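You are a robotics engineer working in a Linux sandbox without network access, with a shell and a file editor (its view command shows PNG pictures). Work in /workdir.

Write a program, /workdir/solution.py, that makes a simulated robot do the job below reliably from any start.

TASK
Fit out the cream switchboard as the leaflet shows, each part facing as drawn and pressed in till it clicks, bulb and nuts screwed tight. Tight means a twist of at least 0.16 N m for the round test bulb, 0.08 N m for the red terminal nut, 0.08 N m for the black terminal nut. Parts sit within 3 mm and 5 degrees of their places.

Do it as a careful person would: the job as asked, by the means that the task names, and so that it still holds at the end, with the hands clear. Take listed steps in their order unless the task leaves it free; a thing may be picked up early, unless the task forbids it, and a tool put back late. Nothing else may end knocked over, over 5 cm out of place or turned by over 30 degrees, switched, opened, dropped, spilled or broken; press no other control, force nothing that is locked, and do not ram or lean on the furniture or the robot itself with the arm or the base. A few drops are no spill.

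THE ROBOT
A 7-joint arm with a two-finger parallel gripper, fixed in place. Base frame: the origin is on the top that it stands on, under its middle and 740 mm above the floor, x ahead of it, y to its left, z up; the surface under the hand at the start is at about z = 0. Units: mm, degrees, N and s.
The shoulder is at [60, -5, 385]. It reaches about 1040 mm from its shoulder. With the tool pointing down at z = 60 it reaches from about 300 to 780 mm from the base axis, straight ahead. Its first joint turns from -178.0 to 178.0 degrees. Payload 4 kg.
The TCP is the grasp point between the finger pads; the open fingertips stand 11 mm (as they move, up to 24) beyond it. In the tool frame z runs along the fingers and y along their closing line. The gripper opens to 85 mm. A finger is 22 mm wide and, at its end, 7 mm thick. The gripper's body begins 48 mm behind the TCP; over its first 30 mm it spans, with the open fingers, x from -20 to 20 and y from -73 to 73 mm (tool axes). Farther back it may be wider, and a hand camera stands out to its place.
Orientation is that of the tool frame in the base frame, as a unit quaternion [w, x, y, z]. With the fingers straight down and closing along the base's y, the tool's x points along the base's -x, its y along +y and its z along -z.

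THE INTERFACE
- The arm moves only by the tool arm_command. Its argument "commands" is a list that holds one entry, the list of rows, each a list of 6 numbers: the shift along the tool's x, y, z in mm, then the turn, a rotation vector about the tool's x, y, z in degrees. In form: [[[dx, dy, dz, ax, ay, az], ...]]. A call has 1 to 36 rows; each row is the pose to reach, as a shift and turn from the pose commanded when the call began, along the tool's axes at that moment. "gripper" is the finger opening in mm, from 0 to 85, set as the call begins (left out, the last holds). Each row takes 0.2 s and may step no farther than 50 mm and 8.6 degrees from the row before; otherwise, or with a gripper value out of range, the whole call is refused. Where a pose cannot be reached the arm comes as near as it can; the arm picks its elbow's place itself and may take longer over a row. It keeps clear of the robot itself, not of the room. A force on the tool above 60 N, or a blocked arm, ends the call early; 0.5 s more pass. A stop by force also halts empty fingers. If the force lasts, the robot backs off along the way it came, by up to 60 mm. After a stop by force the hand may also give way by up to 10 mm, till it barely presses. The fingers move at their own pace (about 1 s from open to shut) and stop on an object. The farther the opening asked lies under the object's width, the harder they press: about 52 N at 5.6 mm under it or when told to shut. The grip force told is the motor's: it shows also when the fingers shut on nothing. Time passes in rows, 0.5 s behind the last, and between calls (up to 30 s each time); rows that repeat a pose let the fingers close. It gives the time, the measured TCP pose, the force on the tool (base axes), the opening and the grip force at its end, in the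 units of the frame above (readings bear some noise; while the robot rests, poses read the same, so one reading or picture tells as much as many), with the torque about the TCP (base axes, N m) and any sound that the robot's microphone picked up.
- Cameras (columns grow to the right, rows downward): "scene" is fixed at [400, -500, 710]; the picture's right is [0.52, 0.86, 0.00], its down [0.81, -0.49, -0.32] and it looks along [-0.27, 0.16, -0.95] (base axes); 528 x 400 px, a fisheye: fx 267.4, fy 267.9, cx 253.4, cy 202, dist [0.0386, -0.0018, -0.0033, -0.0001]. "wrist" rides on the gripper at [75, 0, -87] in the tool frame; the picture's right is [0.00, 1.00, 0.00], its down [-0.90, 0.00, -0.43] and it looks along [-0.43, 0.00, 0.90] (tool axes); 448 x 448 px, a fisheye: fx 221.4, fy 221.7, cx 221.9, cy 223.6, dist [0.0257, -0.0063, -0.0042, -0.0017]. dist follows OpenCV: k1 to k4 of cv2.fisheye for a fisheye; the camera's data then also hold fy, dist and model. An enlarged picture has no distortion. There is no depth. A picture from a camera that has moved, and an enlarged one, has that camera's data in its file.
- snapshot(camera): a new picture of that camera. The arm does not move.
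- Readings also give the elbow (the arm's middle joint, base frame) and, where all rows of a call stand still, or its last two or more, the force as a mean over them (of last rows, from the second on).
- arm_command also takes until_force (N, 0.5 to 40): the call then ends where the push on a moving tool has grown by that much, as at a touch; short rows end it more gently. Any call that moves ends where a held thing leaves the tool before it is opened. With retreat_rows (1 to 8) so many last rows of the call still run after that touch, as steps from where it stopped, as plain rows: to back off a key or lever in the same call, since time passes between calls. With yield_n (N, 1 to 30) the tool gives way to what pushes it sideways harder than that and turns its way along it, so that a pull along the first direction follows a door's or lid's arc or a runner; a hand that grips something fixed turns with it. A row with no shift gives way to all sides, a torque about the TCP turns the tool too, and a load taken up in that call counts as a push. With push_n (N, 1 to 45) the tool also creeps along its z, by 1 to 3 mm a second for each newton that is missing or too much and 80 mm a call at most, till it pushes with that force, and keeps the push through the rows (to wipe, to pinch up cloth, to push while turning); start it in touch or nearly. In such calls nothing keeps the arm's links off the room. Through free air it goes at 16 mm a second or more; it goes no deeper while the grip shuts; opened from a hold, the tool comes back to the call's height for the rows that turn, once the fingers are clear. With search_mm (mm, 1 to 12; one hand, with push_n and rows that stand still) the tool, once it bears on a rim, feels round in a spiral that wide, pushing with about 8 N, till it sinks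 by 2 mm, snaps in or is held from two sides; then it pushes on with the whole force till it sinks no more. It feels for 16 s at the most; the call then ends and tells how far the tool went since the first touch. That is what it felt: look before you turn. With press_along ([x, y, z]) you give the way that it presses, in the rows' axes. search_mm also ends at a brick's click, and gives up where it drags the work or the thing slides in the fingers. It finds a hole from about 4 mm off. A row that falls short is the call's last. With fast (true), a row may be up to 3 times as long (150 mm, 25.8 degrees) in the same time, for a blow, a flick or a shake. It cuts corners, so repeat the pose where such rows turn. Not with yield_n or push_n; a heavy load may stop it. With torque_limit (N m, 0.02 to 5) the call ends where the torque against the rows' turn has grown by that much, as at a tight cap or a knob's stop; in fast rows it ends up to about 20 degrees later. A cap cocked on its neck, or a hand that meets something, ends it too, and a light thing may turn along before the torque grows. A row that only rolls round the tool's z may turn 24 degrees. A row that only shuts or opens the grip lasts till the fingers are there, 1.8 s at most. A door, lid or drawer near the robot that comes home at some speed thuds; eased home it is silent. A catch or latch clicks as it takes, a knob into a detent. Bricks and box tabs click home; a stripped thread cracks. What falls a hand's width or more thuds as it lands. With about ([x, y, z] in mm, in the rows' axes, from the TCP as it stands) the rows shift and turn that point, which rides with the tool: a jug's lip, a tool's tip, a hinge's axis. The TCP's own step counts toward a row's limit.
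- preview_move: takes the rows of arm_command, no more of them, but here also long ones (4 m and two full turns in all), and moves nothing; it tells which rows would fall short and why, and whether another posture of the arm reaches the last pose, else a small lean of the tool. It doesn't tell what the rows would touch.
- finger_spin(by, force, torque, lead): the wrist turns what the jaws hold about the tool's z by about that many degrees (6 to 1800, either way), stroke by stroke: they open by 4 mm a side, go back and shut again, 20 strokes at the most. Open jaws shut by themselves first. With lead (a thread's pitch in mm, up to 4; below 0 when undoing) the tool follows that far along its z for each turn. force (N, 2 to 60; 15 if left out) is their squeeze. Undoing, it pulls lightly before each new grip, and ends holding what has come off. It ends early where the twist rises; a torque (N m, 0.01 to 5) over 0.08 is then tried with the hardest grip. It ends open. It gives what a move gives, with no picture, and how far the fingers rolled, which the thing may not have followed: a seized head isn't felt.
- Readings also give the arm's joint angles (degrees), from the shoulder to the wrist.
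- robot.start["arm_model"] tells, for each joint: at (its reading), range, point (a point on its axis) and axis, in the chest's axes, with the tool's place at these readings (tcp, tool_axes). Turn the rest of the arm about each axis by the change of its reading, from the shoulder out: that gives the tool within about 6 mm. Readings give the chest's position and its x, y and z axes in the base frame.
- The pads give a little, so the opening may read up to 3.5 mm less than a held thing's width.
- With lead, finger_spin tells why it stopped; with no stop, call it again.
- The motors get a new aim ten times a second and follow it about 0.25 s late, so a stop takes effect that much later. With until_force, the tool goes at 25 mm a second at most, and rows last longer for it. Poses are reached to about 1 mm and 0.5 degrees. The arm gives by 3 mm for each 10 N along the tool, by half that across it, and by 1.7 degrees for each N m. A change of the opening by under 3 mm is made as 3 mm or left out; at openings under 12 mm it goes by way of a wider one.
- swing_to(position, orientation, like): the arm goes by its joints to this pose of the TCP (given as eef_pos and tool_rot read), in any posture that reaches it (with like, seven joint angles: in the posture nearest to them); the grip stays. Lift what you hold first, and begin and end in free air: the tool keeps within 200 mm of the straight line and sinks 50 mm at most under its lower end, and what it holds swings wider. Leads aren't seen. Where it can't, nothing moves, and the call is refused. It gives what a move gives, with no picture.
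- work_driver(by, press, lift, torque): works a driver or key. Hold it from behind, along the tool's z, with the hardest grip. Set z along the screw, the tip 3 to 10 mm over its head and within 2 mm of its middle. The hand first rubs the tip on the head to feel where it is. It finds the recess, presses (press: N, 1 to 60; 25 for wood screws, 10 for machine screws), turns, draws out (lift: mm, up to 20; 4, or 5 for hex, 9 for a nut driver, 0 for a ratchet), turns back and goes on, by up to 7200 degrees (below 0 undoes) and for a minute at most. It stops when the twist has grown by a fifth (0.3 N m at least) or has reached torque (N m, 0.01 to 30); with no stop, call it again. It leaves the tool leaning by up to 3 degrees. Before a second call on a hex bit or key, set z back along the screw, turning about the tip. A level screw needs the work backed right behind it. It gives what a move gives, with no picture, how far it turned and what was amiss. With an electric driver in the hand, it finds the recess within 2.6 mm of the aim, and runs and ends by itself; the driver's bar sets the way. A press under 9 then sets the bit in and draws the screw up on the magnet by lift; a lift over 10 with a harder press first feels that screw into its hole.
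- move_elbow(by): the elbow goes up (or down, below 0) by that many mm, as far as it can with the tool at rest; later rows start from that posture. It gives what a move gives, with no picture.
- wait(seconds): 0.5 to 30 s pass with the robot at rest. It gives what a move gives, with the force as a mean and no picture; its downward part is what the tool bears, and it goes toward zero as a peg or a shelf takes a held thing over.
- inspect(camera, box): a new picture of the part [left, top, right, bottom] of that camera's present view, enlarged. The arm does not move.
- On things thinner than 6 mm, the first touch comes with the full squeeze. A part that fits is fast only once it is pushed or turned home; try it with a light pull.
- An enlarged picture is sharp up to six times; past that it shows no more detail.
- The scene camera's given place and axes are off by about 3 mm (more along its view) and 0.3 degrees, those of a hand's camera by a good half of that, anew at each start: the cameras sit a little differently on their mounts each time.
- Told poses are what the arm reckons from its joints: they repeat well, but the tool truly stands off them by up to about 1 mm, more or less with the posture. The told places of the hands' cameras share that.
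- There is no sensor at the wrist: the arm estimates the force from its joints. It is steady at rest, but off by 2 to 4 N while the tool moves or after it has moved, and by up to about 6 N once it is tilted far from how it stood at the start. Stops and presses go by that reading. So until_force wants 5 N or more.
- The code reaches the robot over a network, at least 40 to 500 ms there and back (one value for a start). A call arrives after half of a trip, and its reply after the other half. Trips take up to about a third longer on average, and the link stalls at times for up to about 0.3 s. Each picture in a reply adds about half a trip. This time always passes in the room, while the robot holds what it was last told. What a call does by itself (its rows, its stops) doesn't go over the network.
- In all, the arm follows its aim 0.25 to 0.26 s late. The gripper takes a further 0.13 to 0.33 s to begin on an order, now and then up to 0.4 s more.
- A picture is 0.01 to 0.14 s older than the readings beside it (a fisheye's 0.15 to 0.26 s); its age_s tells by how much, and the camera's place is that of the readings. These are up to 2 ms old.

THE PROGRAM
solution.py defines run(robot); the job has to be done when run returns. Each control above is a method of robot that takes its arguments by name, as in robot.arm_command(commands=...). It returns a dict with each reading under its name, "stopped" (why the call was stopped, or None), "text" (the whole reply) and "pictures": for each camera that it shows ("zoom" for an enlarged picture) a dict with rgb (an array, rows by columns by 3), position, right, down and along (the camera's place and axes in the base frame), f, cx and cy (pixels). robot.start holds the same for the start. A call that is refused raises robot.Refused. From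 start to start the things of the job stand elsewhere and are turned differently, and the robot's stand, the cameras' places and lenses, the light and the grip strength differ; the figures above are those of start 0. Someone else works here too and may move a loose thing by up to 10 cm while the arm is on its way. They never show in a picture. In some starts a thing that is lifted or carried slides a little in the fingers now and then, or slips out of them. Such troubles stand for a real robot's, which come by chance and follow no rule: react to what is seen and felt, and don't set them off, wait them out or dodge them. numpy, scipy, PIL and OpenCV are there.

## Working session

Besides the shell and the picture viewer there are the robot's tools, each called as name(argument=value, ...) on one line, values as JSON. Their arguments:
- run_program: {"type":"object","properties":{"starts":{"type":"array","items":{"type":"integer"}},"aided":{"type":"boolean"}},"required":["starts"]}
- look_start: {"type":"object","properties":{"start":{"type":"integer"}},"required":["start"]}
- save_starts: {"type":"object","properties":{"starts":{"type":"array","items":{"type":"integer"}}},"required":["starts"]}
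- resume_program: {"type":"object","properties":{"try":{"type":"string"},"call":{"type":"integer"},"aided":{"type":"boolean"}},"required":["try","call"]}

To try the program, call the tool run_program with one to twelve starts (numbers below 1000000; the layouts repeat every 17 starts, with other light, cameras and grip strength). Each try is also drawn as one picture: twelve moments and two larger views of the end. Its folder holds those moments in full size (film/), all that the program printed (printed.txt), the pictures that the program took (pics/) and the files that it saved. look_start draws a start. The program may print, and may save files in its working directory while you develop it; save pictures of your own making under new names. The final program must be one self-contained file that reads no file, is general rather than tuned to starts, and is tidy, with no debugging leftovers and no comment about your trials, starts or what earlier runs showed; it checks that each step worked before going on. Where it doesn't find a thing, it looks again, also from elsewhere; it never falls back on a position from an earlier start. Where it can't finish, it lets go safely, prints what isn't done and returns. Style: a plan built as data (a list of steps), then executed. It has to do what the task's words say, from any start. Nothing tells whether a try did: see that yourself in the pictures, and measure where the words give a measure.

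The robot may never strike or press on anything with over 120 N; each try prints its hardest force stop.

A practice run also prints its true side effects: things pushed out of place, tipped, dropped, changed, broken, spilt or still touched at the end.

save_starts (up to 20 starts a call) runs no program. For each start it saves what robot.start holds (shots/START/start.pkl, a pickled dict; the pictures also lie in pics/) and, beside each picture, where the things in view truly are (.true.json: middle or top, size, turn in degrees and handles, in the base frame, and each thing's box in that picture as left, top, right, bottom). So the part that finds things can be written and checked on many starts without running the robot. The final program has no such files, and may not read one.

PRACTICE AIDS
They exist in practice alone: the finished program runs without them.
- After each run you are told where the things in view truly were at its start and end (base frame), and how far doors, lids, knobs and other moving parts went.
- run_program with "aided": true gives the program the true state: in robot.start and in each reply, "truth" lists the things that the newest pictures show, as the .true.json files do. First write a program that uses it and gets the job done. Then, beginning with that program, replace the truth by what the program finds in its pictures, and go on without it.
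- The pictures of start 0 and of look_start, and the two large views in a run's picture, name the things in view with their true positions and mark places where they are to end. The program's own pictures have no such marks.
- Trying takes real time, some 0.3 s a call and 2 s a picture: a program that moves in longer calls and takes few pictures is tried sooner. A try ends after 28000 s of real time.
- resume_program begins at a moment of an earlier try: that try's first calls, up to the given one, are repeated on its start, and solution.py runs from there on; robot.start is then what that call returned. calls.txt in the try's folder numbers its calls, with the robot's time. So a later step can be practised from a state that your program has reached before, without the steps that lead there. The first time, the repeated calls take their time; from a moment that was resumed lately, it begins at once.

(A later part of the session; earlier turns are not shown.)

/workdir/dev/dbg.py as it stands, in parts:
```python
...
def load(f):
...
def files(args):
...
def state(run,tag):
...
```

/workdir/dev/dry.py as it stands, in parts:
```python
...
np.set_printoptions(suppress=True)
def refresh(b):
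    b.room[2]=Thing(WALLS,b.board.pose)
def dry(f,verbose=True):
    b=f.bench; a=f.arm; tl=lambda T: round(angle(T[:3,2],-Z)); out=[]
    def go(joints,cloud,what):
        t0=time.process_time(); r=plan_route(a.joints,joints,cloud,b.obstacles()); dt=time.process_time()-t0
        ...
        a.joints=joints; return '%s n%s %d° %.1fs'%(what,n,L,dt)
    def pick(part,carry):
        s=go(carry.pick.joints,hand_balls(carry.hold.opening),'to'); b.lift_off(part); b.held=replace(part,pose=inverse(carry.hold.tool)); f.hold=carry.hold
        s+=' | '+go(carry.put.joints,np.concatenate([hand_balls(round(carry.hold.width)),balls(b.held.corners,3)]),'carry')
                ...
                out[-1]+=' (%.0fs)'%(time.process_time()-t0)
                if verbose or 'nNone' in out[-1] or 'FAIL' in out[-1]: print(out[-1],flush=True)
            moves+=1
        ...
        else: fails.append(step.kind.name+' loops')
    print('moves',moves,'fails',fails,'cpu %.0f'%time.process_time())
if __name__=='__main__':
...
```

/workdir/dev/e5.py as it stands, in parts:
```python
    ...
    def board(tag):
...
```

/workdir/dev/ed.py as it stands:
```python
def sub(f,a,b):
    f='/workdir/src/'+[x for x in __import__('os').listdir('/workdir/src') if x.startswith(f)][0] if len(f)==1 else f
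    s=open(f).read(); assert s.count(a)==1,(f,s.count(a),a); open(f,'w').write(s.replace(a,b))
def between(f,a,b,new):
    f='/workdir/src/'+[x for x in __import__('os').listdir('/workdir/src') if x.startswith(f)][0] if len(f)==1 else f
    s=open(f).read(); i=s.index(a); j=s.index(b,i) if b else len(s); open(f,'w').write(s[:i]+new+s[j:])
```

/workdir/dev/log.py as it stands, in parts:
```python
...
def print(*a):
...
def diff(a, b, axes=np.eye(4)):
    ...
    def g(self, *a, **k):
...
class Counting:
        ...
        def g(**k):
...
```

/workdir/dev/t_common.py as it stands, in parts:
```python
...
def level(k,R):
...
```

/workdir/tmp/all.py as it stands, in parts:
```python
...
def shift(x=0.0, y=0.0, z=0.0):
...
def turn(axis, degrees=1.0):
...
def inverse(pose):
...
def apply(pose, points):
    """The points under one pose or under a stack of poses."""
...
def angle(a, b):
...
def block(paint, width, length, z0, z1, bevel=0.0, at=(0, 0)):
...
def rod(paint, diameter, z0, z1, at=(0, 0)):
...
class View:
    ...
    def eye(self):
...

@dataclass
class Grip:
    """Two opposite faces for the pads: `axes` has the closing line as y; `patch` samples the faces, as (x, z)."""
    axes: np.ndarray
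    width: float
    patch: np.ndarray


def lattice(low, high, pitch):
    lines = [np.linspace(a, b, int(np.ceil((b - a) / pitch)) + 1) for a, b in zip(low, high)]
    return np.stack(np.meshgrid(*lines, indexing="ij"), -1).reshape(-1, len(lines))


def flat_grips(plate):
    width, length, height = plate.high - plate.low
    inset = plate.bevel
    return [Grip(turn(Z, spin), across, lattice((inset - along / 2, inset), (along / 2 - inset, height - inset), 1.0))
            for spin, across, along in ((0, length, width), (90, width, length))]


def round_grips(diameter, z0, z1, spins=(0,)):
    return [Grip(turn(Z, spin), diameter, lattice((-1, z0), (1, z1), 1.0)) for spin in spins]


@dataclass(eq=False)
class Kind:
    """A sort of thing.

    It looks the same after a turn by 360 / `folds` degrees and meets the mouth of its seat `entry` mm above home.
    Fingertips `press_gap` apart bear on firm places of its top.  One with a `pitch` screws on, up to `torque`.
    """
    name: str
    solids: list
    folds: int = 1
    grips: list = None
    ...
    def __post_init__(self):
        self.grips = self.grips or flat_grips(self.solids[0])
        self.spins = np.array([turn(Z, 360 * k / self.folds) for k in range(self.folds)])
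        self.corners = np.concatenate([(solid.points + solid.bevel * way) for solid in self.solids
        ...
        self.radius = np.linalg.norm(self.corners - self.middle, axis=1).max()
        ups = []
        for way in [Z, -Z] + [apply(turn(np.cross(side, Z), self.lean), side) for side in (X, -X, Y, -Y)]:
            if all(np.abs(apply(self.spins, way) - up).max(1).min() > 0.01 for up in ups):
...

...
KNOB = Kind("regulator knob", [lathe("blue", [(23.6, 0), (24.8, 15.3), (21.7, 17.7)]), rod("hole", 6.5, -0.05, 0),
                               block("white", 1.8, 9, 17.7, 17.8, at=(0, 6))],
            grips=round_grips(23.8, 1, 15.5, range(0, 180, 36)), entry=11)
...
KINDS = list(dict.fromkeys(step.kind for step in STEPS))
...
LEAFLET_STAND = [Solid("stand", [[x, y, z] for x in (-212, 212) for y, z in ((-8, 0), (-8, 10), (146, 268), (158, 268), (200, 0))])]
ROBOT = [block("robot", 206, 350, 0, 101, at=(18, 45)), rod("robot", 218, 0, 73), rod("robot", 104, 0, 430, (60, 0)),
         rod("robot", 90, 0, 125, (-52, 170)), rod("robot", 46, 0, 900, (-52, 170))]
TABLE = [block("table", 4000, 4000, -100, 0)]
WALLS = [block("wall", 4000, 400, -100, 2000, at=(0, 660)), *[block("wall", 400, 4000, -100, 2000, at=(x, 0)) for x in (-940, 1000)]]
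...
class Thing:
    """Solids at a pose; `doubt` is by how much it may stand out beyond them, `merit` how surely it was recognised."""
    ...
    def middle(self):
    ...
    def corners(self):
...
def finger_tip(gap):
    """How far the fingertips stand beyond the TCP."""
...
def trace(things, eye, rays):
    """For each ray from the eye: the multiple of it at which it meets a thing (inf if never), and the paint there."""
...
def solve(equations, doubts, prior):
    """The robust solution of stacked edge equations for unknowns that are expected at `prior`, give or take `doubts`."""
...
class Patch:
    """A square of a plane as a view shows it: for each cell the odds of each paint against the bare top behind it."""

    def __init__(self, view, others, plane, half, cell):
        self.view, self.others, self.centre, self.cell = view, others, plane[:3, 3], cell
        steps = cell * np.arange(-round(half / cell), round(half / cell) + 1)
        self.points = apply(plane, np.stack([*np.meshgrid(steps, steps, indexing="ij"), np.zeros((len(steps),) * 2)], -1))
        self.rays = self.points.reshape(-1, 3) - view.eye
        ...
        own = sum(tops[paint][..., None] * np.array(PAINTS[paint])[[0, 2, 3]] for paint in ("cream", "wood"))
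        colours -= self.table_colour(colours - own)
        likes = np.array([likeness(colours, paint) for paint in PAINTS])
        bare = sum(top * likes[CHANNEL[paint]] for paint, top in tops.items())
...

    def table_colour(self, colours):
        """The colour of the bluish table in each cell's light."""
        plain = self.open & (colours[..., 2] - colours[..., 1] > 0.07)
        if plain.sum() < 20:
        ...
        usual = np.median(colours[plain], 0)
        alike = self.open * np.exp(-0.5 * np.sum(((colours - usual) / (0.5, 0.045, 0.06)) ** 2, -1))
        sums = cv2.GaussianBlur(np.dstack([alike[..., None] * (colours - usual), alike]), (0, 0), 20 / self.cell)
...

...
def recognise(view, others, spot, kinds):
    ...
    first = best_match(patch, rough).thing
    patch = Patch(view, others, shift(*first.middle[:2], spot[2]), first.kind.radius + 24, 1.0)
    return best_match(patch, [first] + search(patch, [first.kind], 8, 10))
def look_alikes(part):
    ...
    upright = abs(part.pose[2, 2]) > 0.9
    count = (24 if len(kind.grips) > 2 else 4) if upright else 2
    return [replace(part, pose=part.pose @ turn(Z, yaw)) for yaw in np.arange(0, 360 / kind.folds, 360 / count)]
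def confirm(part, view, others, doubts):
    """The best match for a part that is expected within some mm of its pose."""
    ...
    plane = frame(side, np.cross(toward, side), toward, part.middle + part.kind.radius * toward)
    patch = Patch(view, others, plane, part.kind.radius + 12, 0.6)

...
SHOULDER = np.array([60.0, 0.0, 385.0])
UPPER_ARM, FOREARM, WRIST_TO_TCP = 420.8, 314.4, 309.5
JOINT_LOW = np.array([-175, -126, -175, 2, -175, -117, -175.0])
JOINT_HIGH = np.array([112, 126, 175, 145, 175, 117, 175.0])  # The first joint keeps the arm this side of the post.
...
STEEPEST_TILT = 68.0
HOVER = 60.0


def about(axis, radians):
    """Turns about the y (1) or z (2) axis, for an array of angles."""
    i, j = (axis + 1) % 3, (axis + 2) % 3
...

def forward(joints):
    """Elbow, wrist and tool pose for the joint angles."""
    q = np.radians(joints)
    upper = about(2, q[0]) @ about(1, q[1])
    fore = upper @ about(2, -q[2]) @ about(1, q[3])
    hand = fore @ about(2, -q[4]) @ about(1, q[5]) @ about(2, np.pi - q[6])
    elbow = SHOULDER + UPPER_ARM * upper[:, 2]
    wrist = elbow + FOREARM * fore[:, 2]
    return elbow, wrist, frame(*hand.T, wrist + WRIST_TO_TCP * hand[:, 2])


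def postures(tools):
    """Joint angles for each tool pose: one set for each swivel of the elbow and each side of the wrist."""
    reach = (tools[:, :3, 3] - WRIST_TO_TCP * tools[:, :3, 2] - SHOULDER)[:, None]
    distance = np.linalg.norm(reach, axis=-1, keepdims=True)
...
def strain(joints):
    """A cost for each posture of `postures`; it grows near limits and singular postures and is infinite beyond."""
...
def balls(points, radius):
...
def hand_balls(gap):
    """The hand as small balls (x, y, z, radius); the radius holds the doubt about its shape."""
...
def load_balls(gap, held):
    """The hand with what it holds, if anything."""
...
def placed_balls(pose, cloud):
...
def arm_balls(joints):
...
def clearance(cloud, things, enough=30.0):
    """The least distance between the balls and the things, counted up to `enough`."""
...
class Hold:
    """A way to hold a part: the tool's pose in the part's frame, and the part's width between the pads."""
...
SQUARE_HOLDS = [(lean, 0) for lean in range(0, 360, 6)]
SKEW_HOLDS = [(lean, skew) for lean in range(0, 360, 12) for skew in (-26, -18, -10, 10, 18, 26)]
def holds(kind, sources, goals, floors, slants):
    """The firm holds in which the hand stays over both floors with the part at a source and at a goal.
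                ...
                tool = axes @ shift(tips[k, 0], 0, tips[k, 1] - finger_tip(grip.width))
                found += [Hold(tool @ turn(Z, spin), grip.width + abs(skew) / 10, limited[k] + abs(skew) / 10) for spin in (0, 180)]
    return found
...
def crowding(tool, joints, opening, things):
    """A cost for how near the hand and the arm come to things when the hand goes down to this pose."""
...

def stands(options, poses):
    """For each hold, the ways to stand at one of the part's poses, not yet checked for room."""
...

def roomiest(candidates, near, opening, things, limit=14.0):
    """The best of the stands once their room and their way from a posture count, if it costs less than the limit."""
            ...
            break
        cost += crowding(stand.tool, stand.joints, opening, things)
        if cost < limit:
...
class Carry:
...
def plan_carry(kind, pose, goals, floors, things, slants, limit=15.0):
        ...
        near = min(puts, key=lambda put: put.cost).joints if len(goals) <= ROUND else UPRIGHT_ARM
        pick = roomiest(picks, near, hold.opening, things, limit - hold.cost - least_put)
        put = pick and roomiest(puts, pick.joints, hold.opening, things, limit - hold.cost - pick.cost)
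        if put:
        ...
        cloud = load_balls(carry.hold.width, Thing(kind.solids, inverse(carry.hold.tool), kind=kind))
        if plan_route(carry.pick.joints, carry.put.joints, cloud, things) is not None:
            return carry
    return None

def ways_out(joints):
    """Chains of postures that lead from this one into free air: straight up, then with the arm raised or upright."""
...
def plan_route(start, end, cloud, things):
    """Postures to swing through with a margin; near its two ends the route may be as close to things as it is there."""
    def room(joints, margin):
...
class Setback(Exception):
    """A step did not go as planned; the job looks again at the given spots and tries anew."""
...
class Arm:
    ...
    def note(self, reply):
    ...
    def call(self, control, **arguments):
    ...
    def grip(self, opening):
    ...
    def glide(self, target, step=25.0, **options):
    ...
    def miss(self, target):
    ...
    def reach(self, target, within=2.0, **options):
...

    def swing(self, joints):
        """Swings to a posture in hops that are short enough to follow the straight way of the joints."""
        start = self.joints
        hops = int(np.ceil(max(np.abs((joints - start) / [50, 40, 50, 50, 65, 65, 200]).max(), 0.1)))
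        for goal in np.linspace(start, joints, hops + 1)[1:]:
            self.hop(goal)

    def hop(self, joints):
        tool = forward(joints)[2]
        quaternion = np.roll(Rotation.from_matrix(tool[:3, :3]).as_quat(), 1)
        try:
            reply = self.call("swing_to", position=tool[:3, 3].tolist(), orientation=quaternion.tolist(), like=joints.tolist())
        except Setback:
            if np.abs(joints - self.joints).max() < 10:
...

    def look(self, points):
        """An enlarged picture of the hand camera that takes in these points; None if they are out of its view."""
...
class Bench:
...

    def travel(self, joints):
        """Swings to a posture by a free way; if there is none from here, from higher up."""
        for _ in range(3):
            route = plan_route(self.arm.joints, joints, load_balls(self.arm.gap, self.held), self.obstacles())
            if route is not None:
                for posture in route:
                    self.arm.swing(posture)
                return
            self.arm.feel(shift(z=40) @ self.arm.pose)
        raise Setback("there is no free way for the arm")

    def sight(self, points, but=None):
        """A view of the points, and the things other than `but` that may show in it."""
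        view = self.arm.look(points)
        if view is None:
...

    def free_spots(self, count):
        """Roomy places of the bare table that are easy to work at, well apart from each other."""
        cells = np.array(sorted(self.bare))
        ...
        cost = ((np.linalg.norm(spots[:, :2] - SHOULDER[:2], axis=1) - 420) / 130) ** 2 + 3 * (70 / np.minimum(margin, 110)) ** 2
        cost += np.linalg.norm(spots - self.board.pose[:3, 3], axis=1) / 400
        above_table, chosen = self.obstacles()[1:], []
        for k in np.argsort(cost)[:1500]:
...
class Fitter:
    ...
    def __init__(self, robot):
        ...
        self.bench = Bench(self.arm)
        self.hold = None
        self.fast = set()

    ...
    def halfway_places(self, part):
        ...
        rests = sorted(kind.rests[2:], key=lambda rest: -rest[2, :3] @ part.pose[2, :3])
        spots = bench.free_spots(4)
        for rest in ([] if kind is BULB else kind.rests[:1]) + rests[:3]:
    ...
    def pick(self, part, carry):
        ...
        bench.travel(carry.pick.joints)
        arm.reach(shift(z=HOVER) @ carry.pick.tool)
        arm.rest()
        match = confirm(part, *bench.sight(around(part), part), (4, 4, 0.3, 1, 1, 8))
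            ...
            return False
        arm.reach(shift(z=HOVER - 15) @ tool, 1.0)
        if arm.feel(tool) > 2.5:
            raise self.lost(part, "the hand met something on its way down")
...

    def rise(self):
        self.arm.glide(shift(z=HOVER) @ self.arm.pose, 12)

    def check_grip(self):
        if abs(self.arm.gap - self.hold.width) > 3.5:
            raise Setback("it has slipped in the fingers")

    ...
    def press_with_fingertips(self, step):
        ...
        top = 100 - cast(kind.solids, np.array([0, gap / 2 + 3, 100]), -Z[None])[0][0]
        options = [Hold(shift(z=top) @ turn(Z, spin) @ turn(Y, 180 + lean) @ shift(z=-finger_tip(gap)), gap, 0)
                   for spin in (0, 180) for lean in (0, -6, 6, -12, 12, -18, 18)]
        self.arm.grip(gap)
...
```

View /workdir/tmp/a.png

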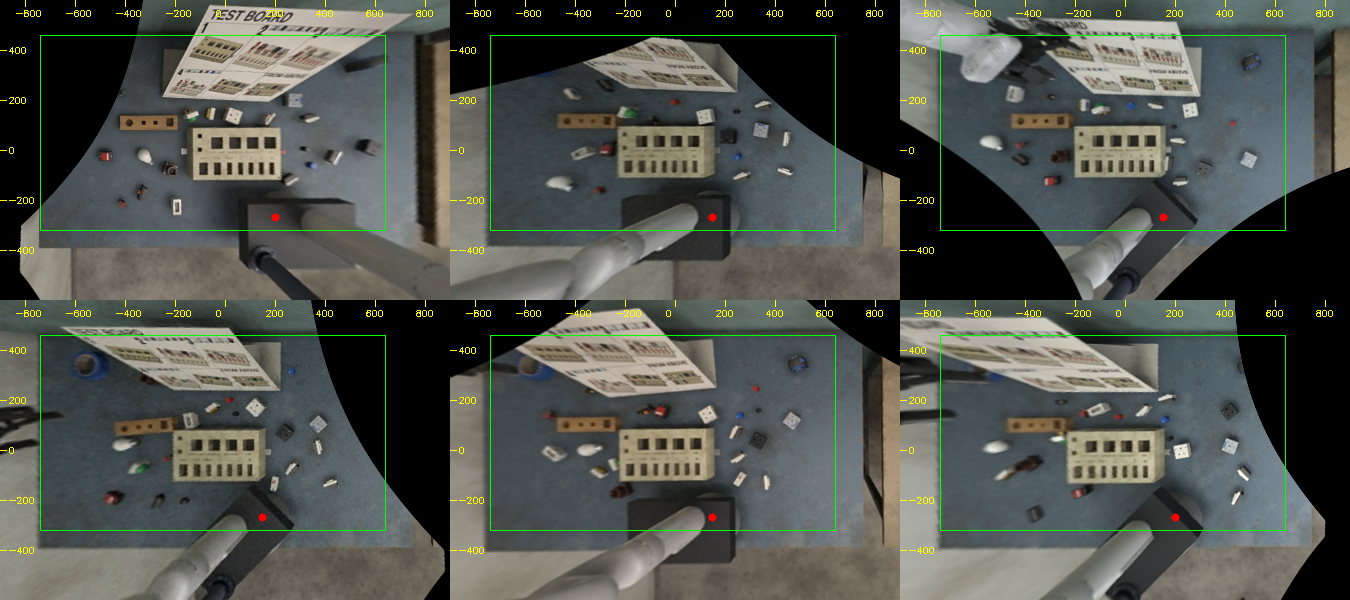

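```bash
cd /workdir/dev && export OMP_NUM_THREADS=1 OPENBLAS_NUM_THREADS=1; cp -r ../src ../tmp/src_030; python3 - <<'E'
from ed import *
between('b','ROBOT = [','TABLE = [','''ROBOT = [block("robot", 206, 350, 72, 101, at=(18, 45)), rod("robot", 218, 0, 73), rod("robot", 104, 0, 430, (60, 0)),
         rod("robot", 90, 72, 125, (-52, 170)), rod("robot", 46, 72, 900, (-52, 170)), rod("robot", 116, 680, 900, (-15, 155))]
''')
sub('c','''    """A square of a plane as a view shows it: for each cell the odds of each paint against the bare top behind it."""

    def __init__(self, view, others, plane, half, cell):''','''    """A square of a plane as a view shows it: for each cell the odds of each paint against the bare top behind it.

    The cells of the things that are `expected` in it do not count for the colour of the table.
    """

    def __init__(self, view, others, plane, half, cell, expected=()):''')
sub('c','''        colours -= self.table_colour(colours - own)
''','''        clear = np.isinf(trace(expected, view.eye, self.rays)[0]).reshape(self.open.shape)
        colours -= self.table_colour(colours - own, self.open & clear)
''')
sub('c','''    def table_colour(self, colours):
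        """The colour of the bluish table in each cell's light."""
        plain = self.open & (colours''','''    def table_colour(self, colours, usable):
        """The colour of the bluish table in each cell's light."""
        plain = usable & (colours''')
sub('c','alike = self.open * np.exp','alike = usable * np.exp')
sub('c','first.kind.radius + 24, 1.0)','first.kind.radius + 24, 1.0, [first])')
sub('c','patch = Patch(view, others, plane, part.kind.radius + 12, 0.6)','patch = Patch(view, others, plane, part.kind.radius + 12, 0.6, [part])')
E
cat > t10.py <<'E'
from dbg import *
np.set_printoptions(suppress=True,linewidth=200)
for f in files(['030/4:66','030/5:62','030/4:244']):
    d=load(f); m=confirm(d['things'][0],d['view'],d['others'],d['extra']); print(m.paint,m.edges,m.spill)
for run,tag,spot in (('030/8','17',(53,-158)),('030/4','17',(395,51))):
    f=state(run,tag); b=f.bench; b.room[1]=Thing(ROBOT,np.eye(4))
    part=min(b.loose,key=lambda t:np.linalg.norm(t.middle[:2]-spot)); print(run,part.kind.name,part.middle.round(),part.doubt,[(t.kind.name,t.middle.round()) for t in b.loose],[t.middle.round() for t in b.clutter])
    for nm,sl in (('sq',SQUARE_HOLDS),('skew',SKEW_HOLDS)):
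        src=part.pose@part.kind.spins; op=holds(part.kind,src,src,(0,0),sl); res=[]
        for h,st in zip(op,stands(op,src)):
            if not st: continue
            s=min(st,key=lambda s:s.cost); ob=b.obstacles(part)
            c=[clearance(placed_balls(s.tool,hand_balls(h.opening)),[t],10) for t in ob]
            res.append((round(min(c),1),int(np.argmin(c)),round(h.cost,1),round(s.cost,1),round(h.width),round(angle(s.tool[:3,2],-Z)),s.tool[:3,2].round(1).tolist(),s.tool[:3,1].round(1).tolist(),round(crowding(s.tool,s.joints,h.opening,ob),1)))
        print(nm,len(op),len(res)); [print('  ',tuple(map(lambda v: v if isinstance(v,list) else float(v),r))) for r in sorted(res,reverse=True)[:5]]
E
python3 t10.py
```

```text
0.7972405107933416 0.8486065765278253 0.0
0.7756284565471774 0.8510814375123664 0.004805382027871216
0.1437810479082691 0.8502944845328879 0.0
030/8 piano switch [  55. -156.   11.] 2.0 [('red nut', array([  70., -458.,   10.])), ('test bulb', array([670., 249.,  20.])), ('piano switch', array([  55., -156.,   11.]))] [array([ 182., -683.,   42.]), array([881.,  58.,  37.]), array([958.,  28.,  34.]), array([948.,  77.,  30.]), array([884.,   5.,  28.]), array([930.,  -5.,  26.]), array([907.,  85.,  20.])]
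sq 92 40
   (-3.1, 4.0, 2.3, 1.2, 54.0, 42.0, [-0.5, 0.4, -0.7], [0.7, 0.7, 0.0], inf)
   (-3.4, 4.0, 2.4, 1.2, 54.0, 42.0, [-0.5, 0.4, -0.7], [0.7, 0.7, 0.0], inf)
   (-3.7, 4.0, 2.4, 0.6, 54.0, 42.0, [-0.5, 0.4, -0.7], [-0.7, -0.7, -0.0], inf)
   (-3.7, 1.0, 2.3, 0.6, 54.0, 42.0, [-0.5, 0.4, -0.7], [-0.7, -0.7, -0.0], inf)
   (-4.1, 4.0, 2.2, 1.3, 54.0, 48.0, [-0.6, 0.5, -0.7], [0.7, 0.7, 0.0], inf)
skew 104 54
   (4.7, 0.0, 6.0, 1.8, 55.0, 55.0, [-0.5, 0.7, -0.6], [0.8, 0.6, 0.1], 0.7)
   (4.6, 0.0, 4.8, 1.8, 55.0, 55.0, [-0.5, 0.7, -0.6], [0.8, 0.6, 0.1], 0.7)
   (-0.5, 1.0, 7.0, 0.6, 55.0, 43.0, [-0.4, 0.6, -0.7], [-0.7, -0.7, -0.1], inf)
   (-0.6, 1.0, 7.0, 1.2, 55.0, 43.0, [-0.4, 0.6, -0.7], [0.7, 0.7, 0.1], inf)
   (-0.6, 1.0, 5.3, 1.2, 55.0, 43.0, [-0.4, 0.6, -0.7], [0.7, 0.7, 0.1], inf)
030/4 piano switch [394.  48.  11.] 2.0 [('test bulb', array([251., 527.,  20.])), ('fan regulator', array([468., -41.,  19.])), ('piano switch', array([394.,  48.,  11.])), ('regulator knob', array([ 215., -120.,    9.])), ('red nut', array([270.,  -0.,  10.]))] [array([ 615., -301.,   44.]), array([643., 764.,  38.]), array([585., 705.,  35.]), array([665., 724.,  32.]), array([625., 682.,  30.]), array([588., 762.,  26.])]
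sq 92 76
   (-3.2, 4.0, 2.5, 1.1, 54.0, 36.0, [-0.4, -0.5, -0.8], [-0.8, 0.6, 0.0], inf)
   (-3.6, 4.0, 2.6, 1.0, 54.0, 30.0, [-0.3, -0.4, -0.9], [-0.8, 0.6, 0.0], inf)
   (-4.4, 4.0, 2.5, 0.8, 54.0, 24.0, [-0.3, -0.3, -0.9], [-0.8, 0.6, 0.0], inf)
   (-5.1, 4.0, 2.1, 0.9, 54.0, 30.0, [-0.3, -0.4, -0.9], [-0.8, 0.6, 0.0], inf)
   (-5.2, 4.0, 2.1, 0.8, 54.0, 24.0, [-0.3, -0.3, -0.9], [-0.8, 0.6, 0.0], inf)
skew 104 82
   (-3.6, 3.0, 6.6, 0.7, 55.0, 31.0, [-0.4, -0.3, -0.9], [-0.7, 0.7, 0.2], inf)
   (-4.1, 4.0, 6.2, 0.1, 55.0, 12.0, [-0.2, 0.0, -1.0], [0.8, -0.6, -0.2], inf)
   (-4.1, 4.0, 6.2, 0.1, 55.0, 12.0, [-0.2, 0.0, -1.0], [-0.8, 0.6, 0.2], inf)
   (-5.5, 4.0, 4.9, 0.3, 55.0, 12.0, [-0.1, 0.2, -1.0], [0.8, -0.6, -0.2], inf)
   (-5.5, 4.0, 4.9, 0.3, 55.0, 12.0, [-0.1, 0.2, -1.0], [-0.8, 0.6, 0.2], inf)
```

```bash
cd /workdir/dev && export OMP_NUM_THREADS=1 OPENBLAS_NUM_THREADS=1; python3 - <<'E'
from ed import *
# ---- models
sub('b','''    width: float
    patch: np.ndarray

''','''    width: float
    patch: np.ndarray
    cost: float = 0.0

''')
sub('b','''@dataclass(eq=False)
class Kind:''','''def end_grip(low, high):
    """From top to bottom; it serves to take a part that lies on its side out of a tight corner."""
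    return Grip(shift(z=(low + high) / 2) @ turn(X, 90), high - low, lattice((-3, -3), (3, 3), 1.0), 2.5)


@dataclass(eq=False)
class Kind:''')
sub('b','''        self.grips = self.grips or flat_grips(self.solids[0])
''','')
sub('b','''        ups = []
''','''        ends = [] if self.lean else [end_grip(self.corners[:, 2].min(), self.corners[:, 2].max())]
        self.grips = (self.grips or flat_grips(self.solids[0])) + ends
        ups = []
''')
sub('c','count = (24 if len(kind.grips) > 2 else 4) if upright else 2','count = (24 if kind is KNOB else 4) if upright else 2')
sub('d','limited[k] + abs(skew) / 10) for spin in (0, 180)]','''limited[k] + abs(skew) / 10 + grip.cost)
                          for spin in (0, 180)]''')
# ---- kinematics
between('d','def forward(joints):','def postures(','''def forward(joints):
    """Elbow, wrist and tool pose for a set of joint angles, or for a stack of them."""
    q = np.radians(np.moveaxis(joints, -1, 0))
    upper = about(2, q[0]) @ about(1, q[1])
    fore = upper @ about(2, -q[2]) @ about(1, q[3])
    hand = fore @ about(2, -q[4]) @ about(1, q[5]) @ about(2, np.pi - q[6])
    elbow = SHOULDER + UPPER_ARM * upper[..., 2]
    wrist = elbow + FOREARM * fore[..., 2]
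    tool = np.zeros(hand.shape[:-2] + (4, 4)) + np.eye(4)
    tool[..., :3, :3], tool[..., :3, 3] = hand, wrist + WRIST_TO_TCP * hand[..., 2]
    return elbow, wrist, tool


''')
between('d','@dataclass\nclass Stand:','def stands(','''@dataclass
class Stand:
    """A pose of the tool at work, the pose of the part there, and the arm's posture when it hovers a `way` off."""
    tool: np.ndarray
    part: np.ndarray
    joints: np.ndarray
    cost: float
    way: tuple = (0, 0, HOVER)

    def off(self, share):
        """The shift by this share of the way."""
        return shift(*np.multiply(share, self.way))

    def slanted(self):
        """The same stand, reached along the fingers."""
        way = -self.tool[:3, 2] * HOVER / max(-self.tool[2, 2], 0.6)
        options = postures((shift(*way) @ self.tool)[None])[0]
        cost = strain(options) + np.abs(options - self.joints).max(1) / 20
        return Stand(self.tool, self.part, options[cost.argmin()], self.cost + cost.min(), tuple(way))


def crowding(stand, opening, things, kind):
    """A cost for how near the hand and the arm come to things, and a part of this kind to the overhang, on the stand's way."""
    cloud = hand_balls(opening)
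    room = min(clearance(placed_balls(stand.tool, cloud), things, 10), clearance(arm_balls(stand.joints), things, 10))
    for share in (0.5, 0.25, 0.75, 1):
        if room > 0.7:
            room = clearance(placed_balls(stand.off(share) @ stand.tool, cloud), things, room)
        if room > 0.7 and kind:
            room = clearance(balls(apply(stand.off(share) @ stand.part, kind.corners), 3), [OVERHANG], room)
    return 6 / room - 0.6 if room > 0.7 else np.inf


''')
sub('d','def roomiest(candidates, near, opening, things, limit=14.0):','def roomiest(candidates, near, opening, things, limit=14.0, kind=None):')
sub('d','cost += crowding(stand.tool, stand.joints, opening, things)','cost += crowding(stand, opening, things, kind)')
sub('d','''        pick = roomiest(picks, near, hold.opening, things, limit - hold.cost - least_put)
''','''        if np.linalg.norm(pose[:2, 3] - OVERHANG.middle[:2]) < 280:
            picks += [pick.slanted() for pick in picks]
        pick = roomiest(picks, near, hold.opening, things, limit - hold.cost - least_put, kind)
''')
sub('d','''        if plan_route(carry.pick.joints, carry.put.joints, cloud, things) is not None:
            return carry''','''        if next(routes(carry.pick.joints, carry.put.joints, cloud, things, LOW_LEVELS), None):
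            return carry''')
sub('d','''HOVER = 60.0
''','''HOVER = 60.0
LOW_LEVELS = (0, 135, 175, 230)
ALL_LEVELS = LOW_LEVELS + (330, 480)
OVERHANG = Thing(ROBOT[:1], np.eye(4))
''')
between('d','def ways_out(joints):',None,'''def bend_to(joints, places):
    """The postures changed, mostly in shoulder and elbow, so that the TCP comes as near to the places as it can."""
    freedom = np.array([1, 1, 0.05, 1, 0.05, 0.05, 0])
    for _ in range(8):
        tips = forward(joints[:, None] + np.eye(8, 7, -1))[2][..., :3, 3]
        slopes = tips[:, 1:] - tips[:, :1]
        pull = np.linalg.solve(slopes.transpose(0, 2, 1) * freedom @ slopes + 0.2 * np.eye(3), (places - tips[:, 0])[..., None])
        joints = np.clip(joints + np.clip(freedom * (slopes @ pull)[..., 0], -20, 20), JOINT_LOW + 2, JOINT_HIGH - 2)
    return joints


def arc(start, end, level, draw, stretch):
    """Postures from one to another on which the TCP rounds the shoulder, not lower than the level.

    Midway the arc is drawn by a share toward an easy radius, and the wrist is stretched by a share.
    """
    x, y, z = (forward(np.array([start, end]))[2][:, :3, 3] - SHOULDER * (1, 1, 0)).T
    count = np.abs((end - start) / (22, 22, 30, 25, 40, 35, 120)).max() + 2 * max(draw, abs(stretch))
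    shares = np.linspace(0, 1, int(np.ceil(max(count, 0.1))) + 1)
    bump = np.sqrt(np.sin(np.pi * shares).clip(0))
    radius, bearing, height = (np.interp(shares, (0, 1), ends) for ends in (np.hypot(x, y), np.arctan2(y, x), z))
    radius += draw * bump * (330 - radius)
    joints = start + shares[:, None] * (end - start)
    joints[:, 5] *= 1 - stretch * bump
    places = np.column_stack([radius * np.cos(bearing), radius * np.sin(bearing), np.maximum(height, level)])
    joints = bend_to(joints, places + SHOULDER * (1, 1, 0))
    return [start, *joints[int(z[0] > level - 10):len(joints) - int(z[1] > level - 10)], end]


def routes(start, end, cloud, things, levels):
    """Chains of postures to swing through, lowest first; near its two ends a chain may be as close to things as it is there."""
    def room(joints, margin):
        tool = forward(joints)[2]
        return tool[:3, 3], clearance(np.concatenate([placed_balls(tool, cloud), arm_balls(joints)]), things, margin)

    def fits(joints, margin):
        place, there = room(joints, margin)
        return there >= min(margin, *(at_end - 1 + np.linalg.norm(place - spot) / 8 for spot, at_end in ends))

    def between(a, b):
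        return np.linspace(a, b, int(np.abs(a - b).max() / 2.5) + 3)[1:-1]

    ends = [room(joints, 30) for joints in (start, end)]
    lowest = min(spot[2] for spot, _ in ends)
    shapes = itertools.product([level for level in levels if not 0 < level < lowest + 10], (0, 0.5, 1), (0, 0.6, 1))
    shapes = sorted(shapes, key=lambda shape: shape[0] / 100 + 0.6 * shape[1] + 0.8 * shape[2])
    for margin, shape in itertools.product((18, 8), shapes):
        chain = arc(start, end, *shape)
        if all(fits(joints, margin) for joints in chain[1:-1]):
            path = np.concatenate([between(a, b) for a, b in zip(chain, chain[1:])])
            if all(fits(joints, margin) for offset in (2, 0, 3, 1) for joints in path[offset::4]):
                yield chain[1:]
''')
# ---- arm
between('e','    def swing(self, joints):','    def look(self','''    def swing(self, joints):
        """Swings to a posture near by, in halves if that is refused; tells whether it got there."""
        tool = forward(joints)[2]
        quaternion = np.roll(Rotation.from_matrix(tool[:3, :3]).as_quat(), 1)
        try:
            reply = self.call("swing_to", position=tool[:3, 3].tolist(), orientation=quaternion.tolist(), like=joints.tolist())
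        except Setback:
            return np.abs(joints - self.joints).max() > 20 and self.swing((self.joints + joints) / 2) and self.swing(joints)
        if self.note(reply):
            raise Setback(f"a swing was stopped ({reply['stopped']})")
        return True

''')
between('f','    def travel(self, joints):','    def sight(self','''    def travel(self, joints):
        """Swings to a posture by a free route; by another if that is refused, and from higher up if there is none."""
        arm, refusals = self.arm, 0
        for _ in range(5):
            found = routes(arm.joints, joints, load_balls(arm.gap, self.held), self.obstacles(), ALL_LEVELS)
            route = list(itertools.islice(found, 1 + 3 * refusals))
            if not route:
                arm.feel(shift(z=40) @ arm.pose)
            elif all(arm.swing(posture) for posture in route[-1]):
                return
            refusals += bool(route)
        raise Setback("there is no free way for the arm")

''')
sub('f','''    def free_spots(self, count):
        """Roomy places of the bare table that are easy to work at, well apart from each other."""''','''    def free_spots(self, near, count):
        """Roomy places of the bare table that are easy to work at, not far from a point and well apart from each other."""''')
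sub('f','''        cost += np.linalg.norm(spots - self.board.pose[:3, 3], axis=1) / 400
''','''        cost += np.linalg.norm(spots - self.board.pose[:3, 3], axis=1) / 300 + np.linalg.norm(spots - near, axis=1) / 200
''')
sub('g','bench.free_spots(4)','bench.free_spots(part.middle, 4)')
# ---- job
sub('g','''        self.hold = None
''','''        self.hold, self.way_back = None, shift(z=HOVER)
''')
sub('g','''        arm.reach(shift(z=HOVER) @ carry.pick.tool)
''','''        arm.reach(carry.pick.off(1) @ carry.pick.tool)
''')
sub('g','''        arm.reach(shift(z=HOVER - 15) @ tool, 1.0)
        if arm.feel(tool) > 2.5:''','''        arm.reach(carry.pick.off(0.75) @ tool, 1.0)
        self.way_back = carry.pick.off(1)
        if arm.feel(tool) > 2.5:''')
sub('g','''    def rise(self):
        self.arm.glide(shift(z=HOVER) @ self.arm.pose, 12)
''','''    def rise(self):
        """Draws the hand back by the way that it came."""
        target, self.way_back = self.way_back @ self.arm.pose, shift(z=HOVER)
        if self.arm.glide(target, 12) and self.arm.miss(target) > 15:
            self.arm.feel(target)
''')
sub('g','''        options = [Hold(shift(z=top) @ turn(Z, spin) @ turn(Y, 180 + lean) @ shift(z=-finger_tip(gap)), gap, 0)
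                   for spin in (0, 180) for lean in (0, -6, 6, -12, 12, -18, 18)]''','''        options = [Hold(shift(z=top) @ turn(Z, spin) @ turn(Y, 180 + lean) @ shift(10 * np.sign(lean), 0, -finger_tip(gap)), gap, abs(lean) / 20)
                   for spin in (0, 180) for lean in range(-42, 43, 6)]''')
E
cat > t11.py <<'E'
from env import *
for lean in (-30,30):
    T=turn(Y,180+lean)@shift(10*np.sign(lean),0,-finger_tip(30)); print(apply(T,[[11,0,finger_tip(30)],[-11,0,finger_tip(30)]]).round(1))
print([(k.name,[round(g.width,1) for g in k.grips]) for k in KINDS])
E
python3 t11.py; grep -n "UPRIGHT_ARM\|plan_route\|hop(" ../src/*.py
```

```text
[[-0.9  0.  -0.5]
 [18.2  0.  10.5]]
[[-18.2   0.   10.5]
 [  0.9   0.   -0.5]]
[('fan regulator', [np.float64(50.0), np.float64(50.0), np.float64(37.0)]), ('black socket', [np.float64(50.0), np.float64(50.0), np.float64(30.6)]), ('white socket', [np.float64(50.0), np.float64(50.0), np.float64(30.6)]), ('bulb holder', [np.float64(50.0), np.float64(50.0), np.float64(43.6)]), ('black terminal', [np.float64(20.0), np.float64(20.0), np.float64(36.0)]), ('red terminal', [np.float64(20.0), np.float64(20.0), np.float64(36.0)]), ('piano switch', [np.float64(54.0), np.float64(23.0), np.float64(31.2)]), ('pilot lamp', [np.float64(54.0), np.float64(23.0), np.float64(33.0)]), ('fuse base', [np.float64(58.0), np.float64(30.0), np.float64(28.6)]), ('main switch', [np.float64(54.0), np.float64(36.0), np.float64(31.3)]), ('regulator knob', [23.8, 23.8, 23.8, 23.8, 23.8, np.float64(17.8)]), ('fuse carrier', [np.float64(46.0), np.float64(20.0), np.float64(27.1)]), ('night lamp', [np.float64(44.0), np.float64(40.0), np.float64(49.9)]), ('black nut', [18, np.float64(19.7)]), ('red nut', [18, np.float64(19.7)]), ('test bulb', [45])]
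../src/d_plan.py:11:UPRIGHT_ARM = np.array([0, 0, 0, 100, 0, 80, 0.0])
../src/d_plan.py:271:        near = min(puts, key=lambda put: put.cost).joints if len(goals) <= ROUND else UPRIGHT_ARM
```

```bash
cd /workdir/dev && export OMP_NUM_THREADS=1 OPENBLAS_NUM_THREADS=1; python3 - <<'E'
s=open('dry.py').read()
a=s.index('    def go(joints'); b=s.index('    def pick(')
s=s[:a]+'''    b.find_rack=lambda:None
    def go(joints,cloud,what):
        t0=time.process_time(); r=next(routes(a.joints,joints,cloud,b.obstacles(),ALL_LEVELS),None); dt=time.process_time()-t0
        if r is None: a.joints=joints; return '%s nNone %.1fs'%(what,dt)
        ch=np.vstack([a.joints,r]); L=np.abs(np.diff(ch,axis=0)).max(1).sum(); P=apply(inverse(b.board.pose),forward(np.concatenate([np.linspace(p,q,5) for p,q in zip(ch,ch[1:])]))[2][:,:3,3])
        if what=='carry': STAT.append((P[:,2].max(),P[:,0].max(),P[:,1].min(),np.linalg.norm(np.diff(P,axis=0),axis=1).sum(),L))
        a.joints=joints; return '%s n%d %d° z%d %.1fs'%(what,len(r),L,P[:,2].max(),dt)
'''+s[b:]
s=s.replace("def refresh(b):\n","STAT=[]\ndef refresh(b):\n    b.room[1]=Thing(ROBOT,np.eye(4))\n")
s=s.replace("s=go(carry.pick.joints,hand_balls(carry.hold.opening),'to');","s=('SLANT ' if carry.pick.way[0] else '')+go(carry.pick.joints,hand_balls(carry.hold.opening),'to');")
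s=s.replace("print('moves',moves,'fails',fails,'cpu %.0f'%time.process_time())","S=np.array(STAT); print(sys.argv[1],'moves',moves,'fails',fails,'cpu %.0f'%time.process_time(),'z',np.percentile(S[:,0],[50,90,100]).round(),'xmax %.0f ymin %.0f len %.0f deg %.0f'%(S[:,1].max(),S[:,2].min(),S[:,3].sum(),S[:,4].sum()))")
s=s.replace("dry(f)\n","dry(f,not os.environ.get('Q'))\n").replace("'nNone' in out[-1] or","'nNone' in out[-1] or 'SLANT' in out[-1] or")
open('dry.py','w').write(s)
E
(python3 dry.py 030/8 > ../tmp/d8.txt 2>&1 & python3 dry.py 030/4 > ../tmp/d4.txt 2>&1; wait); cut -c1-190 ../tmp/d8.txt; tail -1 ../tmp/d4.txt; grep -E "FAIL|None|piano" ../tmp/d4.txt | cut -c1-190
```

```text
   fan regulator at [ -74. -404.]: w50 hold 2.0 pick 0.5 (6) put 1.4 (6) to n7 148° z469 0.4s | carry n3 64° z130 0.2s -> seat (1s)
   black socket at [  23. -256.]: w50 hold 1.9 pick 0.7 (18) put 1.7 (18) to n2 42° z130 0.1s | carry n3 79° z135 0.4s -> seat (2s)
   white socket at [ 220. -381.]: w50 hold 1.8 pick 1.4 (12) put 1.4 (12) to n5 162° z131 0.5s | carry n4 86° z135 0.5s -> seat (4s)
   bulb holder at [447. 101.]: w50 hold 2.2 pick 0.3 (0) put 1.4 (0) to n2 25° z131 0.1s | carry n2 25° z128 0.1s -> seat (1s)
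   black terminal at [650. -29.]: w20 hold 2.5 pick 1.7 (30) put 1.8 (60) to n2 113° z128 0.3s | carry n5 96° z90 0.3s -> [400. 330.] r0 (28s)
   black terminal at [400. 330.]: w20 hold 1.9 pick 0.4 (0) put 1.5 (0) to n3 117° z101 0.3s | carry n3 44° z132 0.1s -> seat (2s)
   red terminal at [598. 185.]: w20 hold 2.2 pick 2.8 (30) put 2.7 (60) to n4 92° z132 0.3s | carry n5 159° z89 0.4s -> [360. 320.] r0 (11s)
   red terminal at [360. 320.]: w20 hold 1.9 pick 0.4 (0) put 1.4 (0) to n4 89° z101 0.3s | carry n3 52° z132 0.2s -> seat (3s)
   piano switch at [  55. -157.]: w31 hold 4.3 pick 2.4 (36) put 1.3 (36) SLANT to n6 110° z132 0.3s | carry n1 19° z89 0.1s -> [  51. -341.] r2 (6s)
   piano switch at [ 171. -257.]: w54 hold 2.3 pick 3.0 (18) put 0.5 (18) to n3 48° z89 0.1s | carry n1 21° z88 0.1s -> [ 149. -379.] r2 (9s)
   piano switch at [ 329. -298.]: w54 hold 2.5 pick 5.8 (24) put 3.1 (66) to n3 136° z88 0.3s | carry n8 141° z142 1.1s -> [ -30. -380.] r0 (9s)
   piano switch at [ -30. -380.]: w23 hold 3.7 pick 0.6 (18) put 1.6 (18) to n4 112° z103 0.3s | carry n3 63° z134 0.2s -> seat (1s)
   piano switch at [  50. -340.]: w54 hold 2.1 pick 0.9 (6) put 0.3 (6) to n2 40° z134 0.1s | carry n1 11° z87 0.0s -> [ -29. -371.] r2 (7s)
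   piano switch at [ 150. -380.]: w54 hold 2.5 pick 3.2 (36) put 2.8 (54) to n4 157° z87 0.4s | carry n4 134° z91 0.4s -> [  30. -310.] r0 (9s)
   piano switch at [  30. -310.]: w54 hold 4.3 pick 1.0 (36) put 2.1 (36) to n4 101° z99 0.3s | carry n5 83° z135 0.4s -> seat (4s)
   piano switch at [ -30. -370.]: w54 hold 2.6 pick 1.5 (30) put 1.7 (60) to n7 172° z129 0.5s | carry n4 88° z89 0.2s -> [ -30. -290.] r0 (10s)
   piano switch at [ -30. -290.]: w54 hold 4.0 pick 1.3 (30) put 2.3 (30) to n4 98° z99 0.3s | carry n8 145° z135 0.7s -> seat (3s)
   FAIL piano switch the hand has no room to take it (10s)
   pilot lamp at [556. 229.]: w54 hold 2.6 pick 1.0 (30) put 1.8 (60) to n3 70° z130 0.2s | carry n2 103° z89 0.3s -> [430. 330.] r0 (6s)
   pilot lamp at [430. 330.]: w54 hold 2.5 pick 0.6 (12) put 2.0 (12) to n2 66° z99 0.2s | carry n3 64° z130 0.2s -> seat (2s)
   fuse base at [747.  55.]: w58 hold 2.1 pick 1.2 (18) put 1.8 (18) to n3 154° z130 0.4s | carry n4 156° z135 0.6s -> seat (6s)
   main switch at [409. 194.]: w54 hold 1.9 pick 0.6 (0) put 1.6 (0) to n1 91° z130 0.2s | carry n1 70° z128 0.2s -> seat (1s)
   regulator knob at [ 401. -225.]: w24 hold 2.5 pick 0.9 (6) put 1.4 (6) to n4 119° z135 0.4s | carry n2 35° z148 0.1s -> seat (3s)
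   fuse carrier at [534. -98.]: w46 hold 1.9 pick 0.6 (0) put 0.4 (0) to n3 78° z148 0.2s | carry n2 28° z88 0.1s -> [480. 134.] r2 (5s)
   fuse carrier at [480. 130.]: w46 hold 2.5 pick 1.2 (30) put 1.7 (60) to n2 105° z88 0.3s | carry n4 95° z89 0.3s -> [360. 200.] r0 (6s)
   fuse carrier at [360. 200.]: w20 hold 2.2 pick 0.4 (12) put 0.9 (12) to n3 115° z102 0.3s | carry n3 46° z151 0.2s -> seat (2s)
   night lamp at [ 468. -137.]: w44 hold 1.2 pick 0.7 (0) put 0.5 (0) to n1 22° z151 0.1s | carry n4 52° z135 0.2s -> [461. 135.] r2 (3s)
   night lamp at [470. 140.]: w44 hold 1.3 pick 1.2 (36) put 1.9 (54) to n2 58° z89 0.2s | carry n4 137° z90 0.4s -> [500. 210.] r0 (4s)
   night lamp at [500. 210.]: w44 hold 1.6 pick 0.6 (12) put 1.5 (12) to n4 102° z101 0.3s | carry n3 81° z148 0.5s -> seat (3s)
   black nut at [ 224. -288.]: w18 hold 1.7 pick 1.2 (0) put 0.9 (0) to n5 99° z148 0.4s | carry n4 68° z146 0.4s -> seat (3s)
   red nut at [  70. -458.]: w18 hold 1.7 pick 0.9 (0) put 1.0 (0) to n5 122° z146 0.3s | carry n4 83° z146 0.3s -> seat (3s)
   test bulb at [670. 249.]: w45 hold 2.0 pick 2.4 (31) put 2.3 (66) to n4 107° z146 0.3s | carry n5 147° z126 0.4s -> [655. 112.] r0 (2s)
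   test bulb at [655. 112.]: w45 hold 1.2 pick 0.5 (0) put 0.5 (0) to n5 137° z135 0.4s | carry n3 57° z185 0.2s -> seat (1s)
030/8 moves 32 fails ['piano switch'] cpu 169 z [132. 148. 185.] xmax 492 ymin -257 len 9500 deg 2548
030/4 moves 42 fails ['fuse carrier loops'] cpu 226 z [128. 145. 185.] xmax 532 ymin -293 len 11062 deg 2704
   piano switch at [162. -29.]: w54 hold 2.2 pick 2.7 (36) put 1.4 (36) to n5 147° z133 0.5s | carry n2 31° z85 0.1s -> [ 381. -249.] r2 (2s)
   piano switch at [ 250. -200.]: w54 hold 2.6 pick 1.1 (30) put 1.7 (60) to n3 88° z88 0.2s | carry n3 91° z89 0.3s -> [ 170. -290.] r0 (3s)
   piano switch at [ 170. -290.]: w54 hold 4.0 pick 1.3 (30) put 2.3 (30) to n4 106° z99 0.3s | carry n7 142° z130 0.4s -> seat (2s)
   piano switch at [ 399. -108.]: w54 hold 2.1 pick 0.6 (6) put 0.3 (6) to n4 71° z130 0.2s | carry n1 21° z87 0.1s -> [ 462. -230.] r2 (3s)
   piano switch at [394.  49.]: w31 hold 4.0 pick 0.9 (12) put 0.5 (12) to n2 49° z91 0.1s | carry n3 30° z135 0.2s -> [479. -41.] r2 (4s)
   piano switch at [ 380. -250.]: w54 hold 2.6 pick 1.0 (30) put 1.8 (60) to n3 46° z91 0.1s | carry n4 104° z89 0.3s -> [ 390. -170.] r0 (4s)
   piano switch at [ 390. -170.]: w54 hold 3.4 pick 0.9 (24) put 2.2 (24) to n3 102° z98 0.2s | carry n6 105° z135 0.5s -> seat (2s)
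   piano switch at [ 460. -230.]: w54 hold 2.6 pick 1.5 (30) put 1.7 (60) to n5 161° z129 0.4s | carry n3 86° z89 0.2s -> [ 390. -210.] r0 (5s)
   piano switch at [ 390. -210.]: w54 hold 2.5 pick 0.8 (12) put 2.2 (12) to n3 93° z99 0.2s | carry n6 100° z135 0.5s -> seat (2s)
   piano switch at [480. -40.]: w54 hold 1.9 pick 1.3 (0) put 0.4 (0) to n5 159° z130 0.7s | carry n1 17° z86 0.1s -> [ 439. -161.] r2 (2s)
   piano switch at [ 440. -160.]: w54 hold 2.6 pick 1.0 (30) put 1.9 (60) to n2 151° z88 0.3s | carry n4 119° z89 0.3s -> [ 390. -210.] r0 (4s)
   piano switch at [ 390. -210.]: w54 hold 2.1 pick 0.6 (6) put 2.2 (6) to n3 87° z98 0.2s | carry n5 77° z135 0.4s -> seat (2s)
   night lamp at [  0. 390.]: w40 hold 1.1 pick 0.8 (12) put 0.2 (12) to nNone 1.5s | carry n1 9° z95 0.4s -> [ 70. 360.] r0 (5s)
```

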